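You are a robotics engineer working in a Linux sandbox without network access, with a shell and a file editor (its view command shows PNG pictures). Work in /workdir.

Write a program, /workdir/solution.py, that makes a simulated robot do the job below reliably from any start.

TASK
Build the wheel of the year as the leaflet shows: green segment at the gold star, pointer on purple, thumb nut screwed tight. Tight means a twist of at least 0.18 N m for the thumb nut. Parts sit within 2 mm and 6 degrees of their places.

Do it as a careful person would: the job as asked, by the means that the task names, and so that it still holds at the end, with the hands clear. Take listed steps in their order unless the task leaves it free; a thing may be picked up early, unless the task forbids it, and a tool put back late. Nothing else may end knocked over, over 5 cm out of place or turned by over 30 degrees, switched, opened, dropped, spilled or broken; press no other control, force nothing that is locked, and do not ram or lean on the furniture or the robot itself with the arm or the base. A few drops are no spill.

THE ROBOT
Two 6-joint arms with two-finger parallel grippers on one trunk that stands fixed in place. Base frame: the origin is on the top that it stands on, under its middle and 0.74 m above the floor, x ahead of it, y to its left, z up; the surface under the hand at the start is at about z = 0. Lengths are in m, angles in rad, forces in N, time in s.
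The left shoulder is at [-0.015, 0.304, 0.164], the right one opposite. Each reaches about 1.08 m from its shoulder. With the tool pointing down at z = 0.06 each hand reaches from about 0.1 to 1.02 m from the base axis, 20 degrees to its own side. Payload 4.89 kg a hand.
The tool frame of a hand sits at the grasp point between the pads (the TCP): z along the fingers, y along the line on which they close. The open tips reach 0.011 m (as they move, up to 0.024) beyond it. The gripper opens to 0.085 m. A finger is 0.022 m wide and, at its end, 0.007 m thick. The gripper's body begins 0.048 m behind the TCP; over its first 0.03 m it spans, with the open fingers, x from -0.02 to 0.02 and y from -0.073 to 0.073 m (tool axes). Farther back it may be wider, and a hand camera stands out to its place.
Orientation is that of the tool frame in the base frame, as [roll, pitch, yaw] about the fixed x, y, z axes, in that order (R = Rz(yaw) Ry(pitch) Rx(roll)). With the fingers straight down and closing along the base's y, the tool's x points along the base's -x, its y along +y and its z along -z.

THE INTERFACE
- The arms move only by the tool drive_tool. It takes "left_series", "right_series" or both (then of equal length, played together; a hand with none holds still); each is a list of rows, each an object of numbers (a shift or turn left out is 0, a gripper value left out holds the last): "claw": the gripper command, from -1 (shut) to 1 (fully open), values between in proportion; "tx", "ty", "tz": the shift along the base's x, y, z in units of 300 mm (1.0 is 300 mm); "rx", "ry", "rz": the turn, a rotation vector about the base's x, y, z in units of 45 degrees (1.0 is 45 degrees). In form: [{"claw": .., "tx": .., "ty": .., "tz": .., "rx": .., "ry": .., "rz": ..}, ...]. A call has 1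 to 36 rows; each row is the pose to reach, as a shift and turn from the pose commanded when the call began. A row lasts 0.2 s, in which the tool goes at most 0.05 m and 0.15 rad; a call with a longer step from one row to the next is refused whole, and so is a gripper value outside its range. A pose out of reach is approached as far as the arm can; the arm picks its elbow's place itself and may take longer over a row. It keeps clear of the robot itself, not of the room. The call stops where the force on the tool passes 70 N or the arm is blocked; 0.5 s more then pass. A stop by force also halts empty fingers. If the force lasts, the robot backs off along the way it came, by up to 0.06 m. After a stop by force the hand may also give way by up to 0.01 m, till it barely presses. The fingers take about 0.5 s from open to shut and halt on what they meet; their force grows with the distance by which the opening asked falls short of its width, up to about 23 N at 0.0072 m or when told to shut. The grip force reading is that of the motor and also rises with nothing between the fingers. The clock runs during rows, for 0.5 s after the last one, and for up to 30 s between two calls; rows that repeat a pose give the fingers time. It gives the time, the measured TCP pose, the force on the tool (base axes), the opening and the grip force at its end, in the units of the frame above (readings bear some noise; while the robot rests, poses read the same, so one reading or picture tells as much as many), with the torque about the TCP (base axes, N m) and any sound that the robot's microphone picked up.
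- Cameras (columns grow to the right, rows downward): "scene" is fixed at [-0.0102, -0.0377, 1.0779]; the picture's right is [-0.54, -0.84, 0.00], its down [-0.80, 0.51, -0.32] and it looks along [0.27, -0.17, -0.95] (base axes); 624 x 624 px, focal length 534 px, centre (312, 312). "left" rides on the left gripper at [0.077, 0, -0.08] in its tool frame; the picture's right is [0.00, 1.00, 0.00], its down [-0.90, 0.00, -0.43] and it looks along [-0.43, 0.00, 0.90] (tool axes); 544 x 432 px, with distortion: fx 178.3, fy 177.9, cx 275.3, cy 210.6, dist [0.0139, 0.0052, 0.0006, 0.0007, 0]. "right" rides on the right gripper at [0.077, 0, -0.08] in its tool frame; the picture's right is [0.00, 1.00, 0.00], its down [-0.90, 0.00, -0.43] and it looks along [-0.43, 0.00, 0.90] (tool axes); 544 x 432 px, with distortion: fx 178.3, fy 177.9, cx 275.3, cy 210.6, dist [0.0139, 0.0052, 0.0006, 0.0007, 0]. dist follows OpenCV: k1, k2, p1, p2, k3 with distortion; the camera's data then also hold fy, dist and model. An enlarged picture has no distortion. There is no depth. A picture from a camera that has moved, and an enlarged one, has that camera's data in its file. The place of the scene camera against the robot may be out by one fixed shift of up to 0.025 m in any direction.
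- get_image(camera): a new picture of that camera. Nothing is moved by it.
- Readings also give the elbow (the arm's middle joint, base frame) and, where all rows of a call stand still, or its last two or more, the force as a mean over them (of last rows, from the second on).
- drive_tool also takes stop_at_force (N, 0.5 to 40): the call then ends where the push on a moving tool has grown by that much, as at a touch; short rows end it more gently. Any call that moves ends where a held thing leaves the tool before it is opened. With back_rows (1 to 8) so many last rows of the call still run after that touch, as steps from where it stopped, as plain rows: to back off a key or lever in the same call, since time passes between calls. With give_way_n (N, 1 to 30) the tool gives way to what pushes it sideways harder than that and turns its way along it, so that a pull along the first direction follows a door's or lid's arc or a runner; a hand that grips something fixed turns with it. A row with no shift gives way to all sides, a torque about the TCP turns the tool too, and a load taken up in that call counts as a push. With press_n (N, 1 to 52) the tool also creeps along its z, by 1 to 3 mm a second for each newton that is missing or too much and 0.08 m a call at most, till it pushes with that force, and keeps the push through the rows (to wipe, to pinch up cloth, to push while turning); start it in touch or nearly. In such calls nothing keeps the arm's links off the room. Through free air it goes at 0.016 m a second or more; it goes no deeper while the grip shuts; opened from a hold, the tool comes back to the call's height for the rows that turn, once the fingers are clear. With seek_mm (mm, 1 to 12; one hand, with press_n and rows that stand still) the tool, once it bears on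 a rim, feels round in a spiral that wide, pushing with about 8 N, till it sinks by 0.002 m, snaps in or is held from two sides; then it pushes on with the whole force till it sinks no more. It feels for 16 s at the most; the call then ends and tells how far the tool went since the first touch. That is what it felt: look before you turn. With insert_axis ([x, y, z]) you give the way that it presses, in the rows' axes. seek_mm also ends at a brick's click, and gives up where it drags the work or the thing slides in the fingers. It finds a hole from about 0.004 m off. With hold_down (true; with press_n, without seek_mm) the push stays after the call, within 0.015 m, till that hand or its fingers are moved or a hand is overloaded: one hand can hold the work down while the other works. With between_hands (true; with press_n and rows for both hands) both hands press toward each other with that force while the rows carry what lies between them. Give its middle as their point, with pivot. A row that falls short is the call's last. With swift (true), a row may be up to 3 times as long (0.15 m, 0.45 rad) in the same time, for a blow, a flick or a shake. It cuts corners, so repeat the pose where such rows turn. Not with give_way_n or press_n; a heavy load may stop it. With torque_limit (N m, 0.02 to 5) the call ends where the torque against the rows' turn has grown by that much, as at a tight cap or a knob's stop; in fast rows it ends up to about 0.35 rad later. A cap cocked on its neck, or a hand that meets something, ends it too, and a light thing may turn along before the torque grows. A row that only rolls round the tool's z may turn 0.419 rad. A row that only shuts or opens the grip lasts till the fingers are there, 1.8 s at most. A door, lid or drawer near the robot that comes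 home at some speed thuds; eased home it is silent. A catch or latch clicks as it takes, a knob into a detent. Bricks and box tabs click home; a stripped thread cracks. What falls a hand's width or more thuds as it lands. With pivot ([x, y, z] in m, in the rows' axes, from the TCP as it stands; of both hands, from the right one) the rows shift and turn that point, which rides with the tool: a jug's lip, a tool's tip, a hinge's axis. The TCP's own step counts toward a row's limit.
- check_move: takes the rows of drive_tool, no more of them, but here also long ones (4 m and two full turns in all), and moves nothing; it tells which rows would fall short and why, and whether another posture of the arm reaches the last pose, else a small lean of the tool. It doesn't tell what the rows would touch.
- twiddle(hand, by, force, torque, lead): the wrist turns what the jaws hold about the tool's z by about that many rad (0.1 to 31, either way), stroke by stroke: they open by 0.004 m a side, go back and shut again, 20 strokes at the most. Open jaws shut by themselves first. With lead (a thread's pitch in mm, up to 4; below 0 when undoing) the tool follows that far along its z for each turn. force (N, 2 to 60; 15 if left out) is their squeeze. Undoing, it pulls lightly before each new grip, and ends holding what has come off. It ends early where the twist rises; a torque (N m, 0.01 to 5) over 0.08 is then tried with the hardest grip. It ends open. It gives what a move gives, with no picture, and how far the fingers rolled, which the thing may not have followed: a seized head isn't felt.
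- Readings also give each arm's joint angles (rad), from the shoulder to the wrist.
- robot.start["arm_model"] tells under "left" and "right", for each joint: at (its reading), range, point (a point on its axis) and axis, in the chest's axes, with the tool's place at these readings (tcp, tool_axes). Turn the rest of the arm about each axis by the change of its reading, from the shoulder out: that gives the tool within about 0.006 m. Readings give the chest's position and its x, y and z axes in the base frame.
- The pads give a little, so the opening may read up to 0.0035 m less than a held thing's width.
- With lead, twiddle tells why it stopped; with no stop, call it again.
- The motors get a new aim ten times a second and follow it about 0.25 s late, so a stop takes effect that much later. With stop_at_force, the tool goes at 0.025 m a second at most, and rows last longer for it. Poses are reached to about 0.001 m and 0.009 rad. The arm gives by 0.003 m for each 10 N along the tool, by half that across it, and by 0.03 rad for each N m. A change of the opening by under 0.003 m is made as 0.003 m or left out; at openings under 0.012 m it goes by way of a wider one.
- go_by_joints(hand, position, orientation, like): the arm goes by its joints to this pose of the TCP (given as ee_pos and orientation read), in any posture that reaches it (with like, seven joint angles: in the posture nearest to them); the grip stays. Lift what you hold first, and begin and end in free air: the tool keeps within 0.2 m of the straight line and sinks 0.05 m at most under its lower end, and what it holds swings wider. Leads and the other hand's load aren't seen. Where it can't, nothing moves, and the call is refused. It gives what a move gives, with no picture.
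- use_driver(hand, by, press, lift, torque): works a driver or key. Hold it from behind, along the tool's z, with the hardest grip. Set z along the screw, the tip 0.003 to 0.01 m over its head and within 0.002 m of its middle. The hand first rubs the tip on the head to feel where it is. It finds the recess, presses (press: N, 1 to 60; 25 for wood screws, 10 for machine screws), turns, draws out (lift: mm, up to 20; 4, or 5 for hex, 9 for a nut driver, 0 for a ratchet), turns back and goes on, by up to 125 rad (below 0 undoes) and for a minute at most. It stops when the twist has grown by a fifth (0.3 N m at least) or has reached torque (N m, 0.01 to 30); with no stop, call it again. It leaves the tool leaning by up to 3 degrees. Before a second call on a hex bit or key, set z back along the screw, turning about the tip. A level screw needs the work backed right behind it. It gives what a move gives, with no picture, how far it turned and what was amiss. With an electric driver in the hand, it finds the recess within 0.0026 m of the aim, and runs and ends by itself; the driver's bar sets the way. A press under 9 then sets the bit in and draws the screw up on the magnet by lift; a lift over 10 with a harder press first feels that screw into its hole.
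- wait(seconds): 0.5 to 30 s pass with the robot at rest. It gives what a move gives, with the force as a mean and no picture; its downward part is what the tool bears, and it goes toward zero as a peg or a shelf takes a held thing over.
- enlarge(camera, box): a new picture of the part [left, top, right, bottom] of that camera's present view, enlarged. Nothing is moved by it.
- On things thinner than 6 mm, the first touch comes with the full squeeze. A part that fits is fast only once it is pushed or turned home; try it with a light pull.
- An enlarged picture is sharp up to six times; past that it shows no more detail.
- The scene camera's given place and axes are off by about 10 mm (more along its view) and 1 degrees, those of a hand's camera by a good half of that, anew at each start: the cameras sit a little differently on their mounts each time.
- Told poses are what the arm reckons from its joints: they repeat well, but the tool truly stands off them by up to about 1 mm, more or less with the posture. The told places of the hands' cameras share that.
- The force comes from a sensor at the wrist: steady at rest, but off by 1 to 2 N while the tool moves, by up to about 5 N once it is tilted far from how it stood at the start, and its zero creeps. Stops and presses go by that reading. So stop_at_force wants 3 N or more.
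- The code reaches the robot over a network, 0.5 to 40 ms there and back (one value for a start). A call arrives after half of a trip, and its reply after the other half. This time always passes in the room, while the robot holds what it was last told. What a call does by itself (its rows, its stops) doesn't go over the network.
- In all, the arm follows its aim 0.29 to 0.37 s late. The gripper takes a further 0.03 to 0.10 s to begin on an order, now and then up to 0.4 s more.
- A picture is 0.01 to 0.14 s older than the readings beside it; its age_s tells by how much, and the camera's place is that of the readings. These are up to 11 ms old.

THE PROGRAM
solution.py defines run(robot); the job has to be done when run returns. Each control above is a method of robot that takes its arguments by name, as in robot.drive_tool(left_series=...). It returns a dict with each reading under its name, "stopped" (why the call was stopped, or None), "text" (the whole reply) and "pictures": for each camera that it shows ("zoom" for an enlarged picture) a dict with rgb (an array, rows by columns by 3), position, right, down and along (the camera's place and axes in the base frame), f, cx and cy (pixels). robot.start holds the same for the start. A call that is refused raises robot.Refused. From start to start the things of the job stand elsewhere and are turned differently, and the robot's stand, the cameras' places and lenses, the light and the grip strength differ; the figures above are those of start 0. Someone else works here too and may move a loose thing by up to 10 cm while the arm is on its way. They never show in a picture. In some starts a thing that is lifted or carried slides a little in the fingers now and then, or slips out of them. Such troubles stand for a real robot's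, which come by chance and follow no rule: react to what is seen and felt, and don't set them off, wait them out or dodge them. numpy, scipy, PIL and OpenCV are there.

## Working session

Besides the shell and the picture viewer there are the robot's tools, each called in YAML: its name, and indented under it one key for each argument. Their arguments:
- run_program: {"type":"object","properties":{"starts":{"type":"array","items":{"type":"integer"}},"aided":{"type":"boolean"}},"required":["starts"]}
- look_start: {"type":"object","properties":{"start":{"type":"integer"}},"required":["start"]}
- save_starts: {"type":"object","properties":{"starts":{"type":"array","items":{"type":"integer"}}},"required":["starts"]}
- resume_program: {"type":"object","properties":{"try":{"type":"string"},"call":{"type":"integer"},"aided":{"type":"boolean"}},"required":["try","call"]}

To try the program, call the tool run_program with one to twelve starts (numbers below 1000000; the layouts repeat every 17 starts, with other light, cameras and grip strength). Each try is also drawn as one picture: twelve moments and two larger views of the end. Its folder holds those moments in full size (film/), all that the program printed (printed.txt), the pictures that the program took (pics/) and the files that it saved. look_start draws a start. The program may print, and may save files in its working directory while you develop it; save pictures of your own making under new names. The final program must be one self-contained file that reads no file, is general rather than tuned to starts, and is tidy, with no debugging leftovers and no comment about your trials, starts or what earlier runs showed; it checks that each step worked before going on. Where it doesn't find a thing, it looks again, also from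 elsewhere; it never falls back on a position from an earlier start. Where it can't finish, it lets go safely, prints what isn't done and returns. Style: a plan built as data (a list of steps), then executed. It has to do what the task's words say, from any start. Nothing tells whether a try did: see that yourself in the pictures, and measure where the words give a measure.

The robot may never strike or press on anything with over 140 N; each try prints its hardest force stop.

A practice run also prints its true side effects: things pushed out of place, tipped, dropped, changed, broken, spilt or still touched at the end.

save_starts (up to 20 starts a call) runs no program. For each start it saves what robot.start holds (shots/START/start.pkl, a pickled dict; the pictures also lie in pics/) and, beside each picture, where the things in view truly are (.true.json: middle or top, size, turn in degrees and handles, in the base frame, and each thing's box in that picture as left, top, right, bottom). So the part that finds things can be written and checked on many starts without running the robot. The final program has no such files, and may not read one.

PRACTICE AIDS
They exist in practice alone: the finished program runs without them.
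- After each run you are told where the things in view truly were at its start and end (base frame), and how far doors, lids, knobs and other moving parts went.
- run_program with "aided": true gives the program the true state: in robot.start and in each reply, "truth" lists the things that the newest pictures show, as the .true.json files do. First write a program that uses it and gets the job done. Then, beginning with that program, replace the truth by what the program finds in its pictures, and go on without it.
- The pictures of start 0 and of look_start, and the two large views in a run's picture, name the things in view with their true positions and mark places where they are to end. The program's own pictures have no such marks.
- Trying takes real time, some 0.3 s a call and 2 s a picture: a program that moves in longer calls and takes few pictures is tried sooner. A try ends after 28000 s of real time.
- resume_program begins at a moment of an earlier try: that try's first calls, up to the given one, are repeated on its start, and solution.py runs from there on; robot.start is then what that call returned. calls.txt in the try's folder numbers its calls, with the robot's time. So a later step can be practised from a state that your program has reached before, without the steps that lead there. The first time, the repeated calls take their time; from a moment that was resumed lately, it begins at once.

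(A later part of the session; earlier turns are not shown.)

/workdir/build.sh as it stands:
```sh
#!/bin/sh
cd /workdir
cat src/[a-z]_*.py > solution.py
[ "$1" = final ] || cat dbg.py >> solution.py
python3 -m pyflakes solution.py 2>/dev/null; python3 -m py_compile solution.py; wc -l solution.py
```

```bash
cd /workdir && cat src/f_job.py
```

```text
# ---------------------------------------------------------------- the job

ATTEMPTS = 8
CARRY_HEIGHT = 0.042  # of a carried part's underside
HOVER = {SEGMENT: 0.021, POINTER: 0.024, NUT: 0.009}  # above its seat, where a part is lined up
TWIST, PITCH = 0.28, 0.00125

# Where the hands look from, for the left arm: x, y, yaw. The right arm's are mirrored.
LOOKOUTS = ((0.38, 0.04, 0.0), (0.40, 0.38, 1.4), (0.22, -0.25, -1.5))
MORE_LOOKOUTS = ((0.28, 0.22, 2.2), (0.48, 0.25, 0.3), (0.42, 0.55, 0.6), (0.30, -0.34, -0.4), (0.25, 0.0, 2.0))
# Yaw and offsets from the disc's middle for the pictures that calibrate a camera.
CALIBRATION = ((1.0, 0.02, 0.04, 0.14), (0.3, 0.02, -0.05, 0.11), (-0.4, 0.03, 0.05, 0.12), (-1.0, 0.02, -0.04, 0.15),
               (0.0, 0.02, 0.0, 0.2))


@dataclass
class Load:
    """A part in the fingers: its pose in the tool frame, and the tool's pose when it took it."""
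    part: Part
    hold: np.ndarray
    origin: np.ndarray


class Builder:
    def __init__(self, robot):
        self.robot = robot
        self.arms = {side: Arm(robot, side) for side in ("left", "right")}
        self.arm = self.arms["left"]
        self.bench = Bench()
        self.tried_grips = []
        self.load = None

    # ---- getting about

    def get_ready(self):
        for arm in sorted(self.arms.values(), key=lambda arm: abs(arm.pose[1, 3])):
            arm.stand_aside()

    def work_with(self, arm, place=None):
        """Makes room for an arm to work at a place, or anywhere."""
        other = self.arms["right" if arm.side == "left" else "left"]
        if place is None or other.sign * place[1, 3] > 0.13:
            if not other.parked and not arm.parked:
                arm.stand_aside()
            other.park()
        other.stand_aside()
        arm.unpark()
        self.arm = arm

    def travel(self, target):
        """Goes to a pose by the lowest, shortest way that is in reach and clear of the clutter."""
        arm, load = self.arm, self.load
        floor = max(CARRY_HEIGHT - (target @ load.hold)[2, 3], 0) + target[2, 3] if load else 0.11
        usual = self.bench.crowding([arm.pose, target]).max()

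        def cost(option):
            way, detour = option
            crossing = arm.path(way[1:4]) or [target]
            hits_stud = bool(load) and self.bench.hits_stud([pose @ load.hold for pose in crossing])
            return np.maximum(self.bench.crowding(crossing) - usual, 0).sum() + detour + 100 * hits_stud

        for way, _ in sorted(arm.ways_to(target, floor), key=cost):
            if arm.can_follow(way):
                return arm.follow(way)
        raise OutOfReach(f"the {arm.side} arm has no way to {target[:3, 3].round(2)}")

    def visit(self, poses):
        """Goes to each of the poses that is in reach, and yields there."""
        for pose in poses:
            try:
                self.travel(pose)
            except OutOfReach:
                continue
            yield pose

    # ---- looking

    def lookouts(self, places):
        return [shift(x, self.arm.sign * y, HIGH) @ turn(z=self.arm.sign * yaw) @ DOWN for x, y, yaw in places]

    def sight_disc(self):
        for pose in self.visit(self.lookouts(LOOKOUTS + MORE_LOOKOUTS)):
            below = shift(*apply(pose, (0.05, 0, 0))[:2])
            view = self.arm.look(below, 0.28)
            disc, quality = find_disc(view, below, 0.22)
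            if quality > FAIR:
                return view, disc
        raise Setback("the disc is not to be seen")

    def calibrate(self):
        arm = self.arm
        arm.mount_error = np.eye(4)
        view, disc = self.sight_disc()
        around = apply(disc, np.c_[circle(DISC_RADIUS + 0.02, count=90), np.zeros(90)])
        arm.table_colour = chroma(np.median(view.colours(around), axis=0))
        sightings = [(view, disc)]
        middle = shift(*disc[:2, 3])
        for _ in self.visit([middle @ turn(z=yaw) @ shift(*offset) @ DOWN for yaw, *offset in CALIBRATION]):
            arm.mount_error, disc = solve_mount(sightings)
            view = arm.look(middle, 0.13)
            seen, quality = find_disc(view, disc, 0.03)
            if quality > SURE and gap(seen, disc) < 0.02 and abs(wrap(heading(seen) - heading(disc))) < 0.1:
                sightings.append((view, seen))
            if len(sightings) == 5:
                break
        if len(sightings) < 4:
            raise Setback(f"too few clear pictures to calibrate the {arm.side} camera")
        arm.mount_error, self.bench.disc = solve_mount(sightings)

    def look_both_ways(self):
        for across in (-0.16, 0.16):
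            centre = shift(*apply(self.arm.pose, (0.04, across, 0))[:2])
            view = self.arm.look(centre, 0.19)
            self.bench.scan(view, centre, 0.24)
            self.bench.map_clutter(view)

    def survey(self, side):
        self.work_with(self.arms[side])
        self.calibrate()
        for _ in self.visit(self.lookouts(LOOKOUTS)):
            self.look_both_ways()

    def search(self, name):
        """Looks over the whole table until the part is found."""
        for arm in sorted(self.arms.values(), key=lambda arm: arm is not self.arm):
            self.work_with(arm)
            for _ in self.visit(self.lookouts(MORE_LOOKOUTS + LOOKOUTS)):
                self.look_both_ways()
                if self.bench.part(name):
                    return
        raise Setback(f"the {name} part is not to be seen")

    def find_again(self, part, place):
        """Forgets a part that is not where it was thought to be, and looks for it round a place."""
        self.bench.parts.remove(part)
        centre = shift(*place[:2, 3])
        yaw = heading(self.arm.pose @ DOWN)
        yaw -= 0.5 * self.arm.polar(self.arm.pose)[3]
        above = [centre @ turn(z=yaw + spin) @ shift(0.02, 0, 0.2) @ DOWN for spin in (0.6, -0.6, -1.7, 1.7, 2.8)]
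        above = [pose if self.bench.crowding([pose])[0] < 0.5 else at_height(pose, HIGH) for pose in above]
        views = []
        for _ in self.visit(above):
            views.append(self.arm.look(centre, 0.14))
            if len(views) > 1 and self.bench.scan_for_stray(views, part.shape, centre, 0.13):
                return

    def check_place(self, part):
        """Looks at a loose part from close by, and brings its pose up to date."""
        view = self.arm.look(part.pose, 0.06)
        pose, quality = fit([view], part.shape, part.pose, IN_PLANE)
        if quality < FAIR:
            self.find_again(part, part.pose)
            raise Setback("the part was not where it had been seen")
        part.seen(view, pose, quality)

    # ---- handling

    def plan_grip(self, name, part):
        """Brings out an arm that can take the part and seat it, and gives the grip for that."""
        seat = self.bench.seat(name)
        spins = np.arange(8) * np.pi / 4 if part.shape is NUT else (0, np.pi)
        leans = (0,) if part.shape is NUT else np.radians([0, 15, 30, 42])

        def strain(arm):
            radius = arm.polar(part.pose @ DOWN)[1]
            return max(radius - 0.85, 0.26 - radius, 0), radius

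        def cost(choice):
            poses = [place @ grip_pose(part.shape, *choice) for place in (part.pose, seat)]
            rolls = sum(self.arm.polar(pose)[3] ** 2 for pose in poses)
            tried = self.tried_grips.count((name, self.arm.side, choice))
            return self.bench.crowding(poses).sum() + 10 * choice[1] + 0.02 * rolls + 0.5 * tried

        for arm in sorted(self.arms.values(), key=strain):
            self.work_with(arm, part.pose)
            for choice in sorted(product(spins, leans), key=cost):
                grip = grip_pose(part.shape, *choice)
                if all(arm.can_reach(shift(z=0.065) @ place @ grip, place @ grip) for place in (part.pose, seat)):
                    self.tried_grips.append((name, arm.side, choice))
                    return grip
        raise Setback(f"neither arm reaches the {name} part")

    def pick(self, name, part):
        grip = self.plan_grip(name, part)
        arm, shape = self.arm, part.shape
        self.travel(shift(z=0.065) @ part.pose @ grip)
        self.check_place(part)
        arm.glide(part.pose @ shift(z=shape.height + 0.005) @ grip, opening=shape.width + 0.016)
        self.check_place(part)
        if self.bench.part(name) is not part:
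            raise Setback(f"from close by, this is not the {name} part")
        arm.glide(part.pose @ grip, 0.004, stop_at_force=5)
        if (inverse(part.pose) @ arm.pose)[2, 3] - grip[2, 3] > shape.height - 0.007:
            arm.glide(shift(z=0.05) @ arm.pose)
            raise Setback("the fingers met something on the way down")
        arm.set_opening(0)
        self.load, arm.laden = Load(part, inverse(arm.pose) @ part.pose, arm.pose), True
        if abs(arm.opening - shape.width) > 0.004:
            raise Setback("the fingers did not close on the part as they should")

    def let_go(self):
        arm = self.arm
        arm.set_opening(arm.opening + 0.012)
        self.load, arm.laden = None, False
        arm.glide(shift(z=0.06) @ arm.pose)

    def clear_hand(self):
        """After a setback: puts a held part back where it was taken from, or finds a dropped one."""
        arm, load = self.arm, self.load
        if load and arm.opening < 0.008:
            self.load, arm.laden = None, False
            arm.glide(shift(z=0.05) @ arm.pose, opening=FULL_OPENING)
            self.find_again(load.part, arm.pose)
        elif load:
            if gap(arm.pose, load.origin) > 0.003:
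                self.travel(shift(z=0.025) @ load.origin)
            arm.glide(load.origin, 0.002, stop_at_force=4)
            self.let_go()

    def line_up(self, name):
        """Brings the held part exactly above its seat, by seeing both in one picture."""
        arm, load, shape = self.arm, self.load, self.load.part.shape
        for _ in range(4):
            view = arm.look(shift(*(arm.pose[:3, 3] + self.bench.disc[:3, 3]) / 2), 0.1)
            fits = [fit([view], shape, arm.pose @ load.hold, FREE if shape is NUT else IN_FINGERS, reach) for reach in (0.002, 0.006, 0.012)]
            held, quality = max(fits, key=lambda result: result[1])
            if quality < FAIR:
                raise Setback("the part is not seen in the fingers")
            load.hold = inverse(arm.pose) @ held
            view.hide(apply(held, shape.corners))
            if not self.bench.fit_disc(view):
                self.bench.move_disc(self.sight_disc()[1])
                raise Setback("the disc was not where it had been seen")
            goal = shift(z=HOVER[shape]) @ self.bench.seat(name)
            if gap(held, goal) < 0.0012 and np.linalg.norm(rotation_between(held, goal)) < 0.03:
                return
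            arm.glide(goal @ inverse(load.hold))

    def lower_home(self, name, feel):
        """Lowers the part onto its seat. Tells whether it went all the way."""
        arm, seat, hold = self.arm, self.bench.seat(name), self.load.hold
        upper = {SEGMENT: 0.0175, POINTER: 0.011, NUT: 0.0055}[self.load.part.shape]
        arm.drive([shift(z=z) @ seat @ inverse(hold) for z in np.r_[upper, np.arange(upper, -0.004, -0.002)]], stop_at_force=5)
        if (arm.pose @ hold)[2, 3] - seat[2, 3] > 0.0028 and feel:
            arm.drive([arm.pose] * 3, press_n=12, seek_mm=2, insert_axis=[0, 0, -1])
        if arm.opening < 0.008:
            raise Setback("the part slipped from the fingers")
        return (arm.pose @ hold)[2, 3] - seat[2, 3] < 0.0028

    def place(self, name):
        arm, load = self.arm, self.load
        hover = shift(z=HOVER[load.part.shape])
        self.travel(hover @ self.bench.seat(name) @ inverse(load.hold))
        for attempt in range(3):
            self.line_up(name)
            if self.lower_home(name, feel=attempt > 0):
                return
            arm.glide(at_height(arm.pose, (hover @ self.bench.seat(name) @ inverse(load.hold))[2, 3]), 0.01)
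        raise Setback(f"the {name} part does not go onto its seat")

    def is_seated(self, view, name, seat):
        pose, quality = fit([view], SHAPES[name], seat, IN_PLANE, 0.002)
        return quality > FAIR and gap(pose, seat) < 0.0018 and np.linalg.norm(rotation_between(seat, pose)) < 0.08

    def turn_nut(self, angle):
        reply = self.robot.twiddle(hand=self.arm.side, by=angle, force=15, torque=TWIST, lead=1000 * PITCH)
        return self.arm.read(reply)

    def mount(self, name):
        self.clear_hand()
        for needed in COLOURS if name in COLOURS else (name,):
            if not self.bench.part(needed):
                self.search(needed)
        part = self.bench.part(name)
        self.pick(name, part)
        self.place(name)
        part.pose = self.bench.seat(name)
        if part.shape is NUT:
            self.turn_nut(2 * np.pi)
            part.pose = shift(z=-PITCH) @ part.pose
        self.let_go()
        if not self.is_seated(self.arm.look(part.pose, 0.06), name, part.pose):
            self.find_again(part, part.pose)
            raise Setback(f"the {name} part is not seated")
        part.mounted = True

    def tighten(self):
        arm, nut = self.arm, self.bench.part("nut")
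        self.check_place(nut)
        grip = shift(*nut.pose[:3, 3]) @ turn(z=heading(arm.pose @ DOWN)) @ grip_pose(NUT)
        arm.glide(shift(z=0.02) @ grip)
        arm.glide(grip, 0.004, stop_at_force=5)
        for _ in range(4):
            reply = self.turn_nut(14)
            if reply["stopped"]:
                break
        self.let_go()

    def inspect(self):
        self.travel(shift(*self.bench.disc[:2, 3], 0.17) @ shift(0.04) @ DOWN)
        view = self.arm.look(self.bench.disc, 0.11)
        for name in SHAPES:
            self.is_seated(view, name, self.bench.seat(name) if name != "nut" else self.bench.disc @ shift(z=0.044))
        self.arm.stand_aside()


def run(robot):
    builder = Builder(robot)
    for index, (step, *arguments) in enumerate(PLAN):
        for _ in range(ATTEMPTS):
            try:
                getattr(builder, step)(*arguments)
                break
            except (Setback, robot.Refused) as setback:
                print(step, *arguments, "-", setback)
        else:
            print("Not done:", ", ".join(" ".join(item) for item in PLAN[index:]))
            return
    print("The wheel is built.")
```

```bash
cd /workdir && cat dbg.py vt.py; ls runs; nproc
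```

```text
# ======================= development logging
import pickle as _pk, time as _tm, inspect as _ins
_LOG = []; _TR = {}; _T = [0.0]; _F = open("log.txt", "w"); _t0 = _tm.time()
def _p(*a): print(f"{_T[0]:6.1f}", *a, file=_F, flush=True)
def _v6(p): return np.round(np.r_[p[:3, 3] * 1000, np.degrees(Rotation.from_matrix(p[:3, :3]).as_euler("xyz"))], 1).tolist()
_View, _fit, _run = View, fit, run
class View(_View):
    def __init__(s, picture, arm):
        super().__init__(picture, arm)
        st = [f.function for f in _ins.stack()[2:4]]
        pic = {k: v for k, v in picture.items() if k != "rgb"}
        s.idx = len(_LOG)
        _LOG.append(dict(tag=st[0], side=arm.side, pic=pic, png=cv2.imencode(".png", s.rgb)[1], tool=arm.pose, opening=arm.opening, err=arm.mount_error, table=arm.table_colour, fits=[], t=_T[0], truth={k: v for k, v in _TR.items()}))
def fit(views, shape, guess, leeway, reach=0.004):
    pose, q = _fit(views, shape, guess, leeway, reach); view = views[-1]
    fr = _ins.currentframe().f_back
    while fr.f_code.co_name.startswith("<"): fr = fr.f_back
    who = fr.f_code.co_name
    nm = {SEGMENT: "SEGMENT", POINTER: "POINTER", NUT: "NUT", DISC: "DISC", RIM: "RIM"}.get(shape, "?")
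    if q > 0.5 or who not in ("scan", "find_disc", "scan_for_stray"):
        _LOG[view.idx]["fits"].append((nm, guess, pose, q))
    if who not in ("scan", "find_disc", "scan_for_stray") and not who.startswith("<"):
        _p(f"  fit#{view.idx} {who} {nm} q={q:.2f}", _v6(pose), "d", _v6(inverse(guess) @ pose))
    return pose, q
class _R:
    def __init__(s, r): s._r = r; s.start = r.start; s.Refused = r.Refused
    def __getattr__(s, n):
        f = getattr(s._r, n)
        def g(**k):
            try: o = f(**k)
            except s._r.Refused as e:
                _p("REFUSED", n, e); raise
            _T[0] = o.get("t", _T[0])
            for t in o.get("truth", []): _TR[t["name"]] = t
            if n == "check_move":
                if "every row" not in o["text"]: _p("  check:", o["text"][:200].replace("\n", " | "))
            elif n != "enlarge":
                h = k.get("hand") or ("left" if "left_series" in k else "right")
                ex = [l for l in o["text"].split("\n") if not l.startswith(("left_", "right_", "t:", "chest", "left joints", "right joints"))]
                who = [f.function for f in _ins.stack()[1:5] if f.function not in ("drive", "glide", "follow")][:2]
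                _p(n[:5], h[0], "/".join(who), len(k.get(h + "_series", [])), np.round(np.array(o[h + "_ee_pos"]) * 1000, 1).tolist(), "w", o[h + "_width"], "F", o[h + "_wrist_force"], "j6", o[h + "_joint angles"][6], o["stopped"] or "", " | ".join(ex)[:400])
            return o
        return g
def _wrap(name):
    f = getattr(Builder, name)
    def g(s, *a):
        _p("==", name, *[x for x in a if isinstance(x, str)], f"real {_tm.time() - _t0:.0f}")
        _B[0] = s
        try: r = f(s, *a)
        except Exception as e:
            _p("!!", name, repr(e)); raise
        if name == "plan_grip": _p("   grip", s.arm.side, _v6(r @ DOWN), "part", _v6(a[1].pose), np.round(a[1].colour, 2))
        if name == "survey": _p("   mount", _v6(s.arms[a[0]].mount_error), "disc", _v6(s.bench.disc), "missing", [n for n in SHAPES if not s.bench.part(n)], len(s.bench.parts))
        if name == "find_again": _p("   last part", _v6(s.bench.parts[-1].pose), s.bench.parts[-1].evidence)
        return r
    setattr(Builder, name, g)
_B = [None]
for _n in ("survey", "mount", "plan_grip", "tighten", "inspect", "search", "find_again"): _wrap(_n)
ATTEMPTS = 4
def run(robot):
    try: _run(_R(robot))
    finally:
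        b = _B[0] and _B[0].bench
        _pk.dump(dict(log=_LOG, room=b and b.room.astype(np.float16), parts=b and [(p.pose, p.colour, p.certainty) for p in b.parts]), open("dbg.pkl", "wb"))
        print(f"real {_tm.time() - _t0:.0f} s, {len(_LOG)} views")
import pickle,numpy as np,cv2,time,glob,json
exec(''.join(open(f).read() for f in sorted(glob.glob('/workdir/src/[a-z]_*.py'))))
np.set_printoptions(precision=2,suppress=True,linewidth=160)
NOM=shift(0.0769,0,-0.0805)@turn(-0.3491,-0.3491,1.5421)
def mk(z,err=np.eye(4),w=0.085): return View(z,err,told_camera(z)@inverse(NOM),w)
def mv(e,err=np.eye(4)): return View(e['pic'],err,e['tool'],e['opening'])
def draw(v,items=(),mask=True,size=(544,435),text=None):
    im=v.rgb.copy()
    if mask: im[cv2.morphologyEx(v.clear,cv2.MORPH_GRADIENT,np.ones((2,2),np.uint8))>0]=(0,255,255)
    for sh,p in items:
        for u in v.project(apply(p,sh.edges[sh.edges[:,6]==0,:3])):
            if abs(u).max()<2000: cv2.circle(im,(int(round(u[0]*8)),int(round(u[1]*8))),6,(0,255,0),-1,cv2.LINE_AA,3)
    k=min(size[0]/im.shape[1],size[1]/im.shape[0]); im=cv2.resize(im,None,fx=k,fy=k,interpolation=cv2.INTER_AREA)[:size[1],:size[0]]
    out=np.zeros((size[1],size[0],3),np.uint8); out[:im.shape[0],:im.shape[1]]=im
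    if text: cv2.putText(out,text,(3,14),0,0.45,(255,255,0),1)
    return out
def sheet(ims,name='view/a.png',w=3):
    ims=list(ims)
    while len(ims)%w: ims.append(np.zeros_like(ims[0]))
    cv2.imwrite(name,np.vstack([np.hstack(ims[i:i+w]) for i in range(0,len(ims),w)])[:,:,::-1])
def v6(p): return np.r_[p[:3,3]*1000,np.degrees(Rotation.from_matrix(p[:3,:3]).as_euler('xyz'))]
class _A: pass
def load(run):
    f=glob.glob(f'/workdir/runs/{run}*/dbg.pkl'); assert len(f)==1,f
    return pickle.load(open(f[0],'rb'))
def dv(e):
    a=_A(); a.mount_error,a.table_colour,a.pose,a.opening=e['err'],e['table'],e['tool'],e['opening']
    return View(dict(e['pic'],rgb=cv2.imdecode(e['png'],1)),a)
def mk(z,err=np.eye(4),w=0.085):
    a=_A(); a.mount_error,a.table_colour,a.pose,a.opening=err,None,told_camera(z)@inverse(NOM),w
    return View(z,a)
def crop(v,sh,p,half=0.055,size=400,dots=True,text=None,mask=True):
    c=apply(p,np.r_[sh.outline.min(0)/2+sh.outline.max(0)/2,sh.height]); u=v.project(c); r=half/v.pixel_size(c); k=size/2/r
    M=np.array([[k,0,size/2-k*u[0]],[0,k,size/2-k*u[1]]]); im=cv2.warpAffine(v.rgb,M,(size,size),flags=cv2.INTER_CUBIC)
    if mask: im[cv2.morphologyEx(cv2.warpAffine(v.clear,M,(size,size)),cv2.MORPH_GRADIENT,np.ones((2,2),np.uint8))>0]=(0,255,255)
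    if dots:
        for e,q in zip(sh.edges,v.project(apply(p,sh.edges[:,:3]))@M[:,:2].T+M[:,2]):
            cv2.circle(im,(int(round(q[0]*8)),int(round(q[1]*8))),8,(255,0,0) if e[6] else (0,255,0),-1,cv2.LINE_AA,3)
    if text: cv2.putText(im,text,(3,14),0,0.45,(255,255,0),1)
    return im
002_start1
003_start1
003_start16
003_start4
003_start9
004_start1
004_start4
004_start9
005_start0
006_start0
007_start6
008_start9
009_start17
009_start20
010_start26
2
```

```bash
cd /workdir && sed -i 's/" | ".join(ex)\[:400\]/" | ".join(ex)[:700]/' dbg.py && ./build.sh
```

```text
1082 solution.py
```

run_program:
  starts: [43,37,34,22]
  aided: true

```text
start 43: the program ran to its end; ended at 565 s after 284 calls; force stops 0; side effects: none; picture: runs/011_start43/film.png
truly, at the start (base frame, m): slate disc middle [0.34, -0.006, 0.027], turned -94.0 degrees; yule segment middle [0.147, -0.161, 0.008], turned -92.0 degrees; imbolc segment middle [0.33, 0.371, 0.008], turned -71.0 degrees; ostara segment middle [0.357, -0.32, 0.008], turned -73.0 degrees; beltane segment middle [0.246, 0.206, 0.008], turned 140.0 degrees; litha segment middle [0.392, 0.182, 0.008], turned -87.0 degrees; lammas segment middle [0.167, -0.278, 0.008], turned -123.0 degrees; mabon segment middle [0.116, 0.277, 0.008], turned 57.0 degrees; samhain segment middle [0.364, -0.211, 0.008], turned -81.0 degrees; pointer middle [0.51, 0.322, 0.005], turned -6.0 degrees; thumb nut middle [0.456, -0.242, 0.009], turned -59.0 degrees; leaflet middle [0.655, 0.049, 0.133], turned -93.0 degrees; glitter jar middle [0.51, -0.55, 0.026], turned -90.0 degrees; pigment bottle middle [0.45, -0.62, 0.061], turned -90.0 degrees
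truly, at the end (base frame, m): slate disc middle [0.268, -0.029, 0.027], turned -96.0 degrees; yule segment middle [0.345, -0.037, 0.024], turned -96.0 degrees; imbolc segment middle [0.317, -0.089, 0.024], turned -141.0 degrees; ostara segment middle [0.26, -0.106, 0.024], turned 174.0 degrees; beltane segment middle [0.209, -0.078, 0.024], turned 129.0 degrees; litha segment middle [0.192, -0.022, 0.024], turned 84.0 degrees; lammas segment middle [0.219, 0.03, 0.024], turned 40.0 degrees; mabon segment middle [0.276, 0.048, 0.024], turned -6.0 degrees; samhain segment middle [0.327, 0.02, 0.024], turned -51.0 degrees; pointer middle [0.287, -0.014, 0.038], turned -51.0 degrees; thumb nut middle [0.268, -0.029, 0.051], turned -89.0 degrees; pigment bottle middle [0.37, -0.6, 0.061], turned -98.0 degrees; glitter jar middle [0.51, -0.55, 0.026], turned -90.0 degrees; pigment bottle middle [0.45, -0.62, 0.061], turned -90.0 degrees; journal middle [0.39, 0.591, 0.009], turned -101.0 degrees
survey left - too few clear pictures to calibrate the left camera
The wheel is built.
real 1156 s, 79 views

start 37: the program ran to its end; ended at 328 s after 254 calls; force stops 0; side effects: none; picture: runs/011_start37/film.png
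truly, at the start (base frame, m): slate disc middle [0.27, 0.055, 0.027], turned -93.0 degrees; yule segment middle [0.223, -0.154, 0.008], turned 68.0 degrees; imbolc segment middle [0.376, 0.364, 0.008], turned -130.0 degrees; ostara segment middle [0.312, -0.263, 0.008], turned 38.0 degrees; litha segment middle [0.332, 0.248, 0.008], turned -93.0 degrees; lammas segment middle [0.022, -0.193, 0.008], turned 30.0 degrees; mabon segment middle [0.171, 0.355, 0.008], turned 94.0 degrees; samhain segment middle [0.387, -0.159, 0.008], turned -80.0 degrees; pointer middle [0.483, 0.283, 0.005], turned -39.0 degrees; thumb nut middle [0.42, -0.262, 0.009], turned -60.0 degrees; leaflet middle [0.629, -0.018, 0.133], turned -106.0 degrees; glitter jar middle [0.51, -0.5, 0.026], turned -90.0 degrees
truly, at the end (base frame, m): slate disc middle [0.27, 0.055, 0.027], turned -93.0 degrees; yule segment middle [0.347, 0.051, 0.024], turned -93.0 degrees; imbolc segment middle [0.321, -0.002, 0.024], turned -138.0 degrees; ostara segment middle [0.265, -0.022, 0.024], turned 177.0 degrees; beltane segment middle [0.212, 0.004, 0.024], turned 132.0 degrees; litha segment middle [0.193, 0.06, 0.024], turned 87.0 degrees; lammas segment middle [0.218, 0.113, 0.024], turned 42.0 degrees; mabon segment middle [0.171, 0.355, 0.008], turned 94.0 degrees; samhain segment middle [0.387, -0.159, 0.008], turned -80.0 degrees; pointer middle [0.483, 0.283, 0.005], turned -39.0 degrees; thumb nut middle [0.42, -0.262, 0.009], turned -60.0 degrees; pigment bottle middle [0.37, -0.55, 0.061], turned -98.0 degrees; pigment bottle middle [0.45, -0.57, 0.061], turned -90.0 degrees; glitter jar middle [0.51, -0.5, 0.026], turned -90.0 degrees
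mount blue - neither arm reaches the blue part
mount blue - neither arm reaches the blue part
mount blue - neither arm reaches the blue part
mount blue - neither arm reaches the blue part
Not done: mount blue, mount purple, mount pointer, mount nut, tighten, inspect
real 569 s, 51 views

start 34: the program ran to its end; ended at 553 s after 278 calls; force stops 0; side effects: none; picture: runs/011_start34/film.png
truly, at the start (base frame, m): slate disc middle [0.279, -0.092, 0.027], turned -94.0 degrees; yule segment middle [0.084, -0.174, 0.008], turned -53.0 degrees; imbolc segment middle [0.246, 0.211, 0.008], turned -122.0 degrees; ostara segment middle [0.348, -0.44, 0.008], turned -168.0 degrees; beltane segment middle [0.123, 0.101, 0.008], turned -79.0 degrees; litha segment middle [0.335, 0.099, 0.008], turned -87.0 degrees; mabon segment middle [0.129, 0.217, 0.008], turned 12.0 degrees; samhain segment middle [0.243, -0.291, 0.008], turned -75.0 degrees; pointer middle [0.432, 0.107, 0.005], turned -132.0 degrees; thumb nut middle [0.387, -0.317, 0.009], turned -50.0 degrees; leaflet middle [0.619, -0.031, 0.133], turned -82.0 degrees; glitter jar middle [0.46, -0.65, 0.026], turned -90.0 degrees; pigment bottle middle [0.4, -0.72, 0.061], turned -90.0 degrees; pigment bottle middle [0.32, -0.7, 0.061], turned -98.0 degrees
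truly, at the end (base frame, m): slate disc middle [0.278, -0.092, 0.027], turned -94.0 degrees; yule segment middle [0.354, -0.097, 0.024], turned -94.0 degrees; imbolc segment middle [0.329, -0.15, 0.024], turned -139.0 degrees; ostara segment middle [0.273, -0.169, 0.024], turned 176.0 degrees; beltane segment middle [0.22, -0.142, 0.024], turned 131.0 degrees; litha segment middle [0.201, -0.087, 0.024], turned 86.0 degrees; lammas segment middle [0.228, -0.034, 0.024], turned 41.0 degrees; mabon segment middle [0.283, -0.015, 0.024], turned -4.0 degrees; samhain segment middle [0.336, -0.042, 0.024], turned -49.0 degrees; pointer middle [0.297, -0.076, 0.038], turned -49.0 degrees; thumb nut middle [0.278, -0.092, 0.051], turned -75.0 degrees; journal middle [0.34, 0.491, 0.009], turned -101.0 degrees; glitter jar middle [0.46, -0.65, 0.026], turned -90.0 degrees; pigment bottle middle [0.32, -0.7, 0.061], turned -98.0 degrees
mount blue - the part was not where it had been seen
The wheel is built.
real 1104 s, 71 views

start 22: the program ran to its end; ended at 598 s after 333 calls; force stops 0; side effects: none; picture: runs/011_start22/film.png
truly, at the start (base frame, m): slate disc middle [0.335, -0.105, 0.027], turned -87.0 degrees; yule segment middle [0.24, -0.3, 0.008], turned -82.0 degrees; imbolc segment middle [0.285, 0.22, 0.008], turned 8.0 degrees; ostara segment middle [0.233, -0.527, 0.008], turned 82.0 degrees; beltane segment middle [0.167, 0.105, 0.008], turned -105.0 degrees; litha segment middle [0.297, 0.147, 0.008], turned 178.0 degrees; lammas segment middle [0.208, -0.401, 0.008], turned -122.0 degrees; mabon segment middle [0.122, 0.229, 0.008], turned 113.0 degrees; samhain segment middle [0.42, -0.313, 0.008], turned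 -75.0 degrees; pointer middle [0.452, 0.125, 0.005], turned -155.0 degrees; thumb nut middle [0.385, -0.413, 0.009], turned -157.0 degrees; leaflet middle [0.63, -0.135, 0.133], turned -84.0 degrees; pigment bottle middle [0.37, -0.7, 0.061], turned -98.0 degrees; pigment bottle middle [0.45, -0.72, 0.061], turned -90.0 degrees; glitter jar middle [0.51, -0.65, 0.026], turned -90.0 degrees
truly, at the end (base frame, m): slate disc middle [0.333, -0.105, 0.027], turned -87.0 degrees; yule segment middle [0.41, -0.101, 0.024], turned -87.0 degrees; imbolc segment middle [0.391, -0.157, 0.024], turned -132.0 degrees; ostara segment middle [0.338, -0.182, 0.024], turned -177.0 degrees; beltane segment middle [0.282, -0.163, 0.024], turned 138.0 degrees; litha segment middle [0.256, -0.11, 0.024], turned 93.0 degrees; lammas segment middle [0.276, -0.054, 0.024], turned 48.0 degrees; mabon segment middle [0.329, -0.028, 0.024], turned 3.0 degrees; samhain segment middle [0.385, -0.048, 0.024], turned -41.0 degrees; pointer middle [0.35, -0.087, 0.038], turned -42.0 degrees; thumb nut middle [0.333, -0.105, 0.051], turned -178.0 degrees; journal middle [0.39, 0.491, 0.009], turned -101.0 degrees; leaflet middle [0.63, -0.135, 0.133], turned -84.0 degrees; pigment bottle middle [0.37, -0.7, 0.061], turned -98.0 degrees; glitter jar middle [0.51, -0.65, 0.026], turned -90.0 degrees
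mount white - from close by, this is not the white part
mount white - the part is not seen in the fingers
mount yellow - the right hand did not arrive (stopped in row 5 (right hand): the held thing left the tool; the commanded pose is now the measured one)
mount yellow - the part was not where it had been seen
The wheel is built.
real 1176 s, 86 views
```

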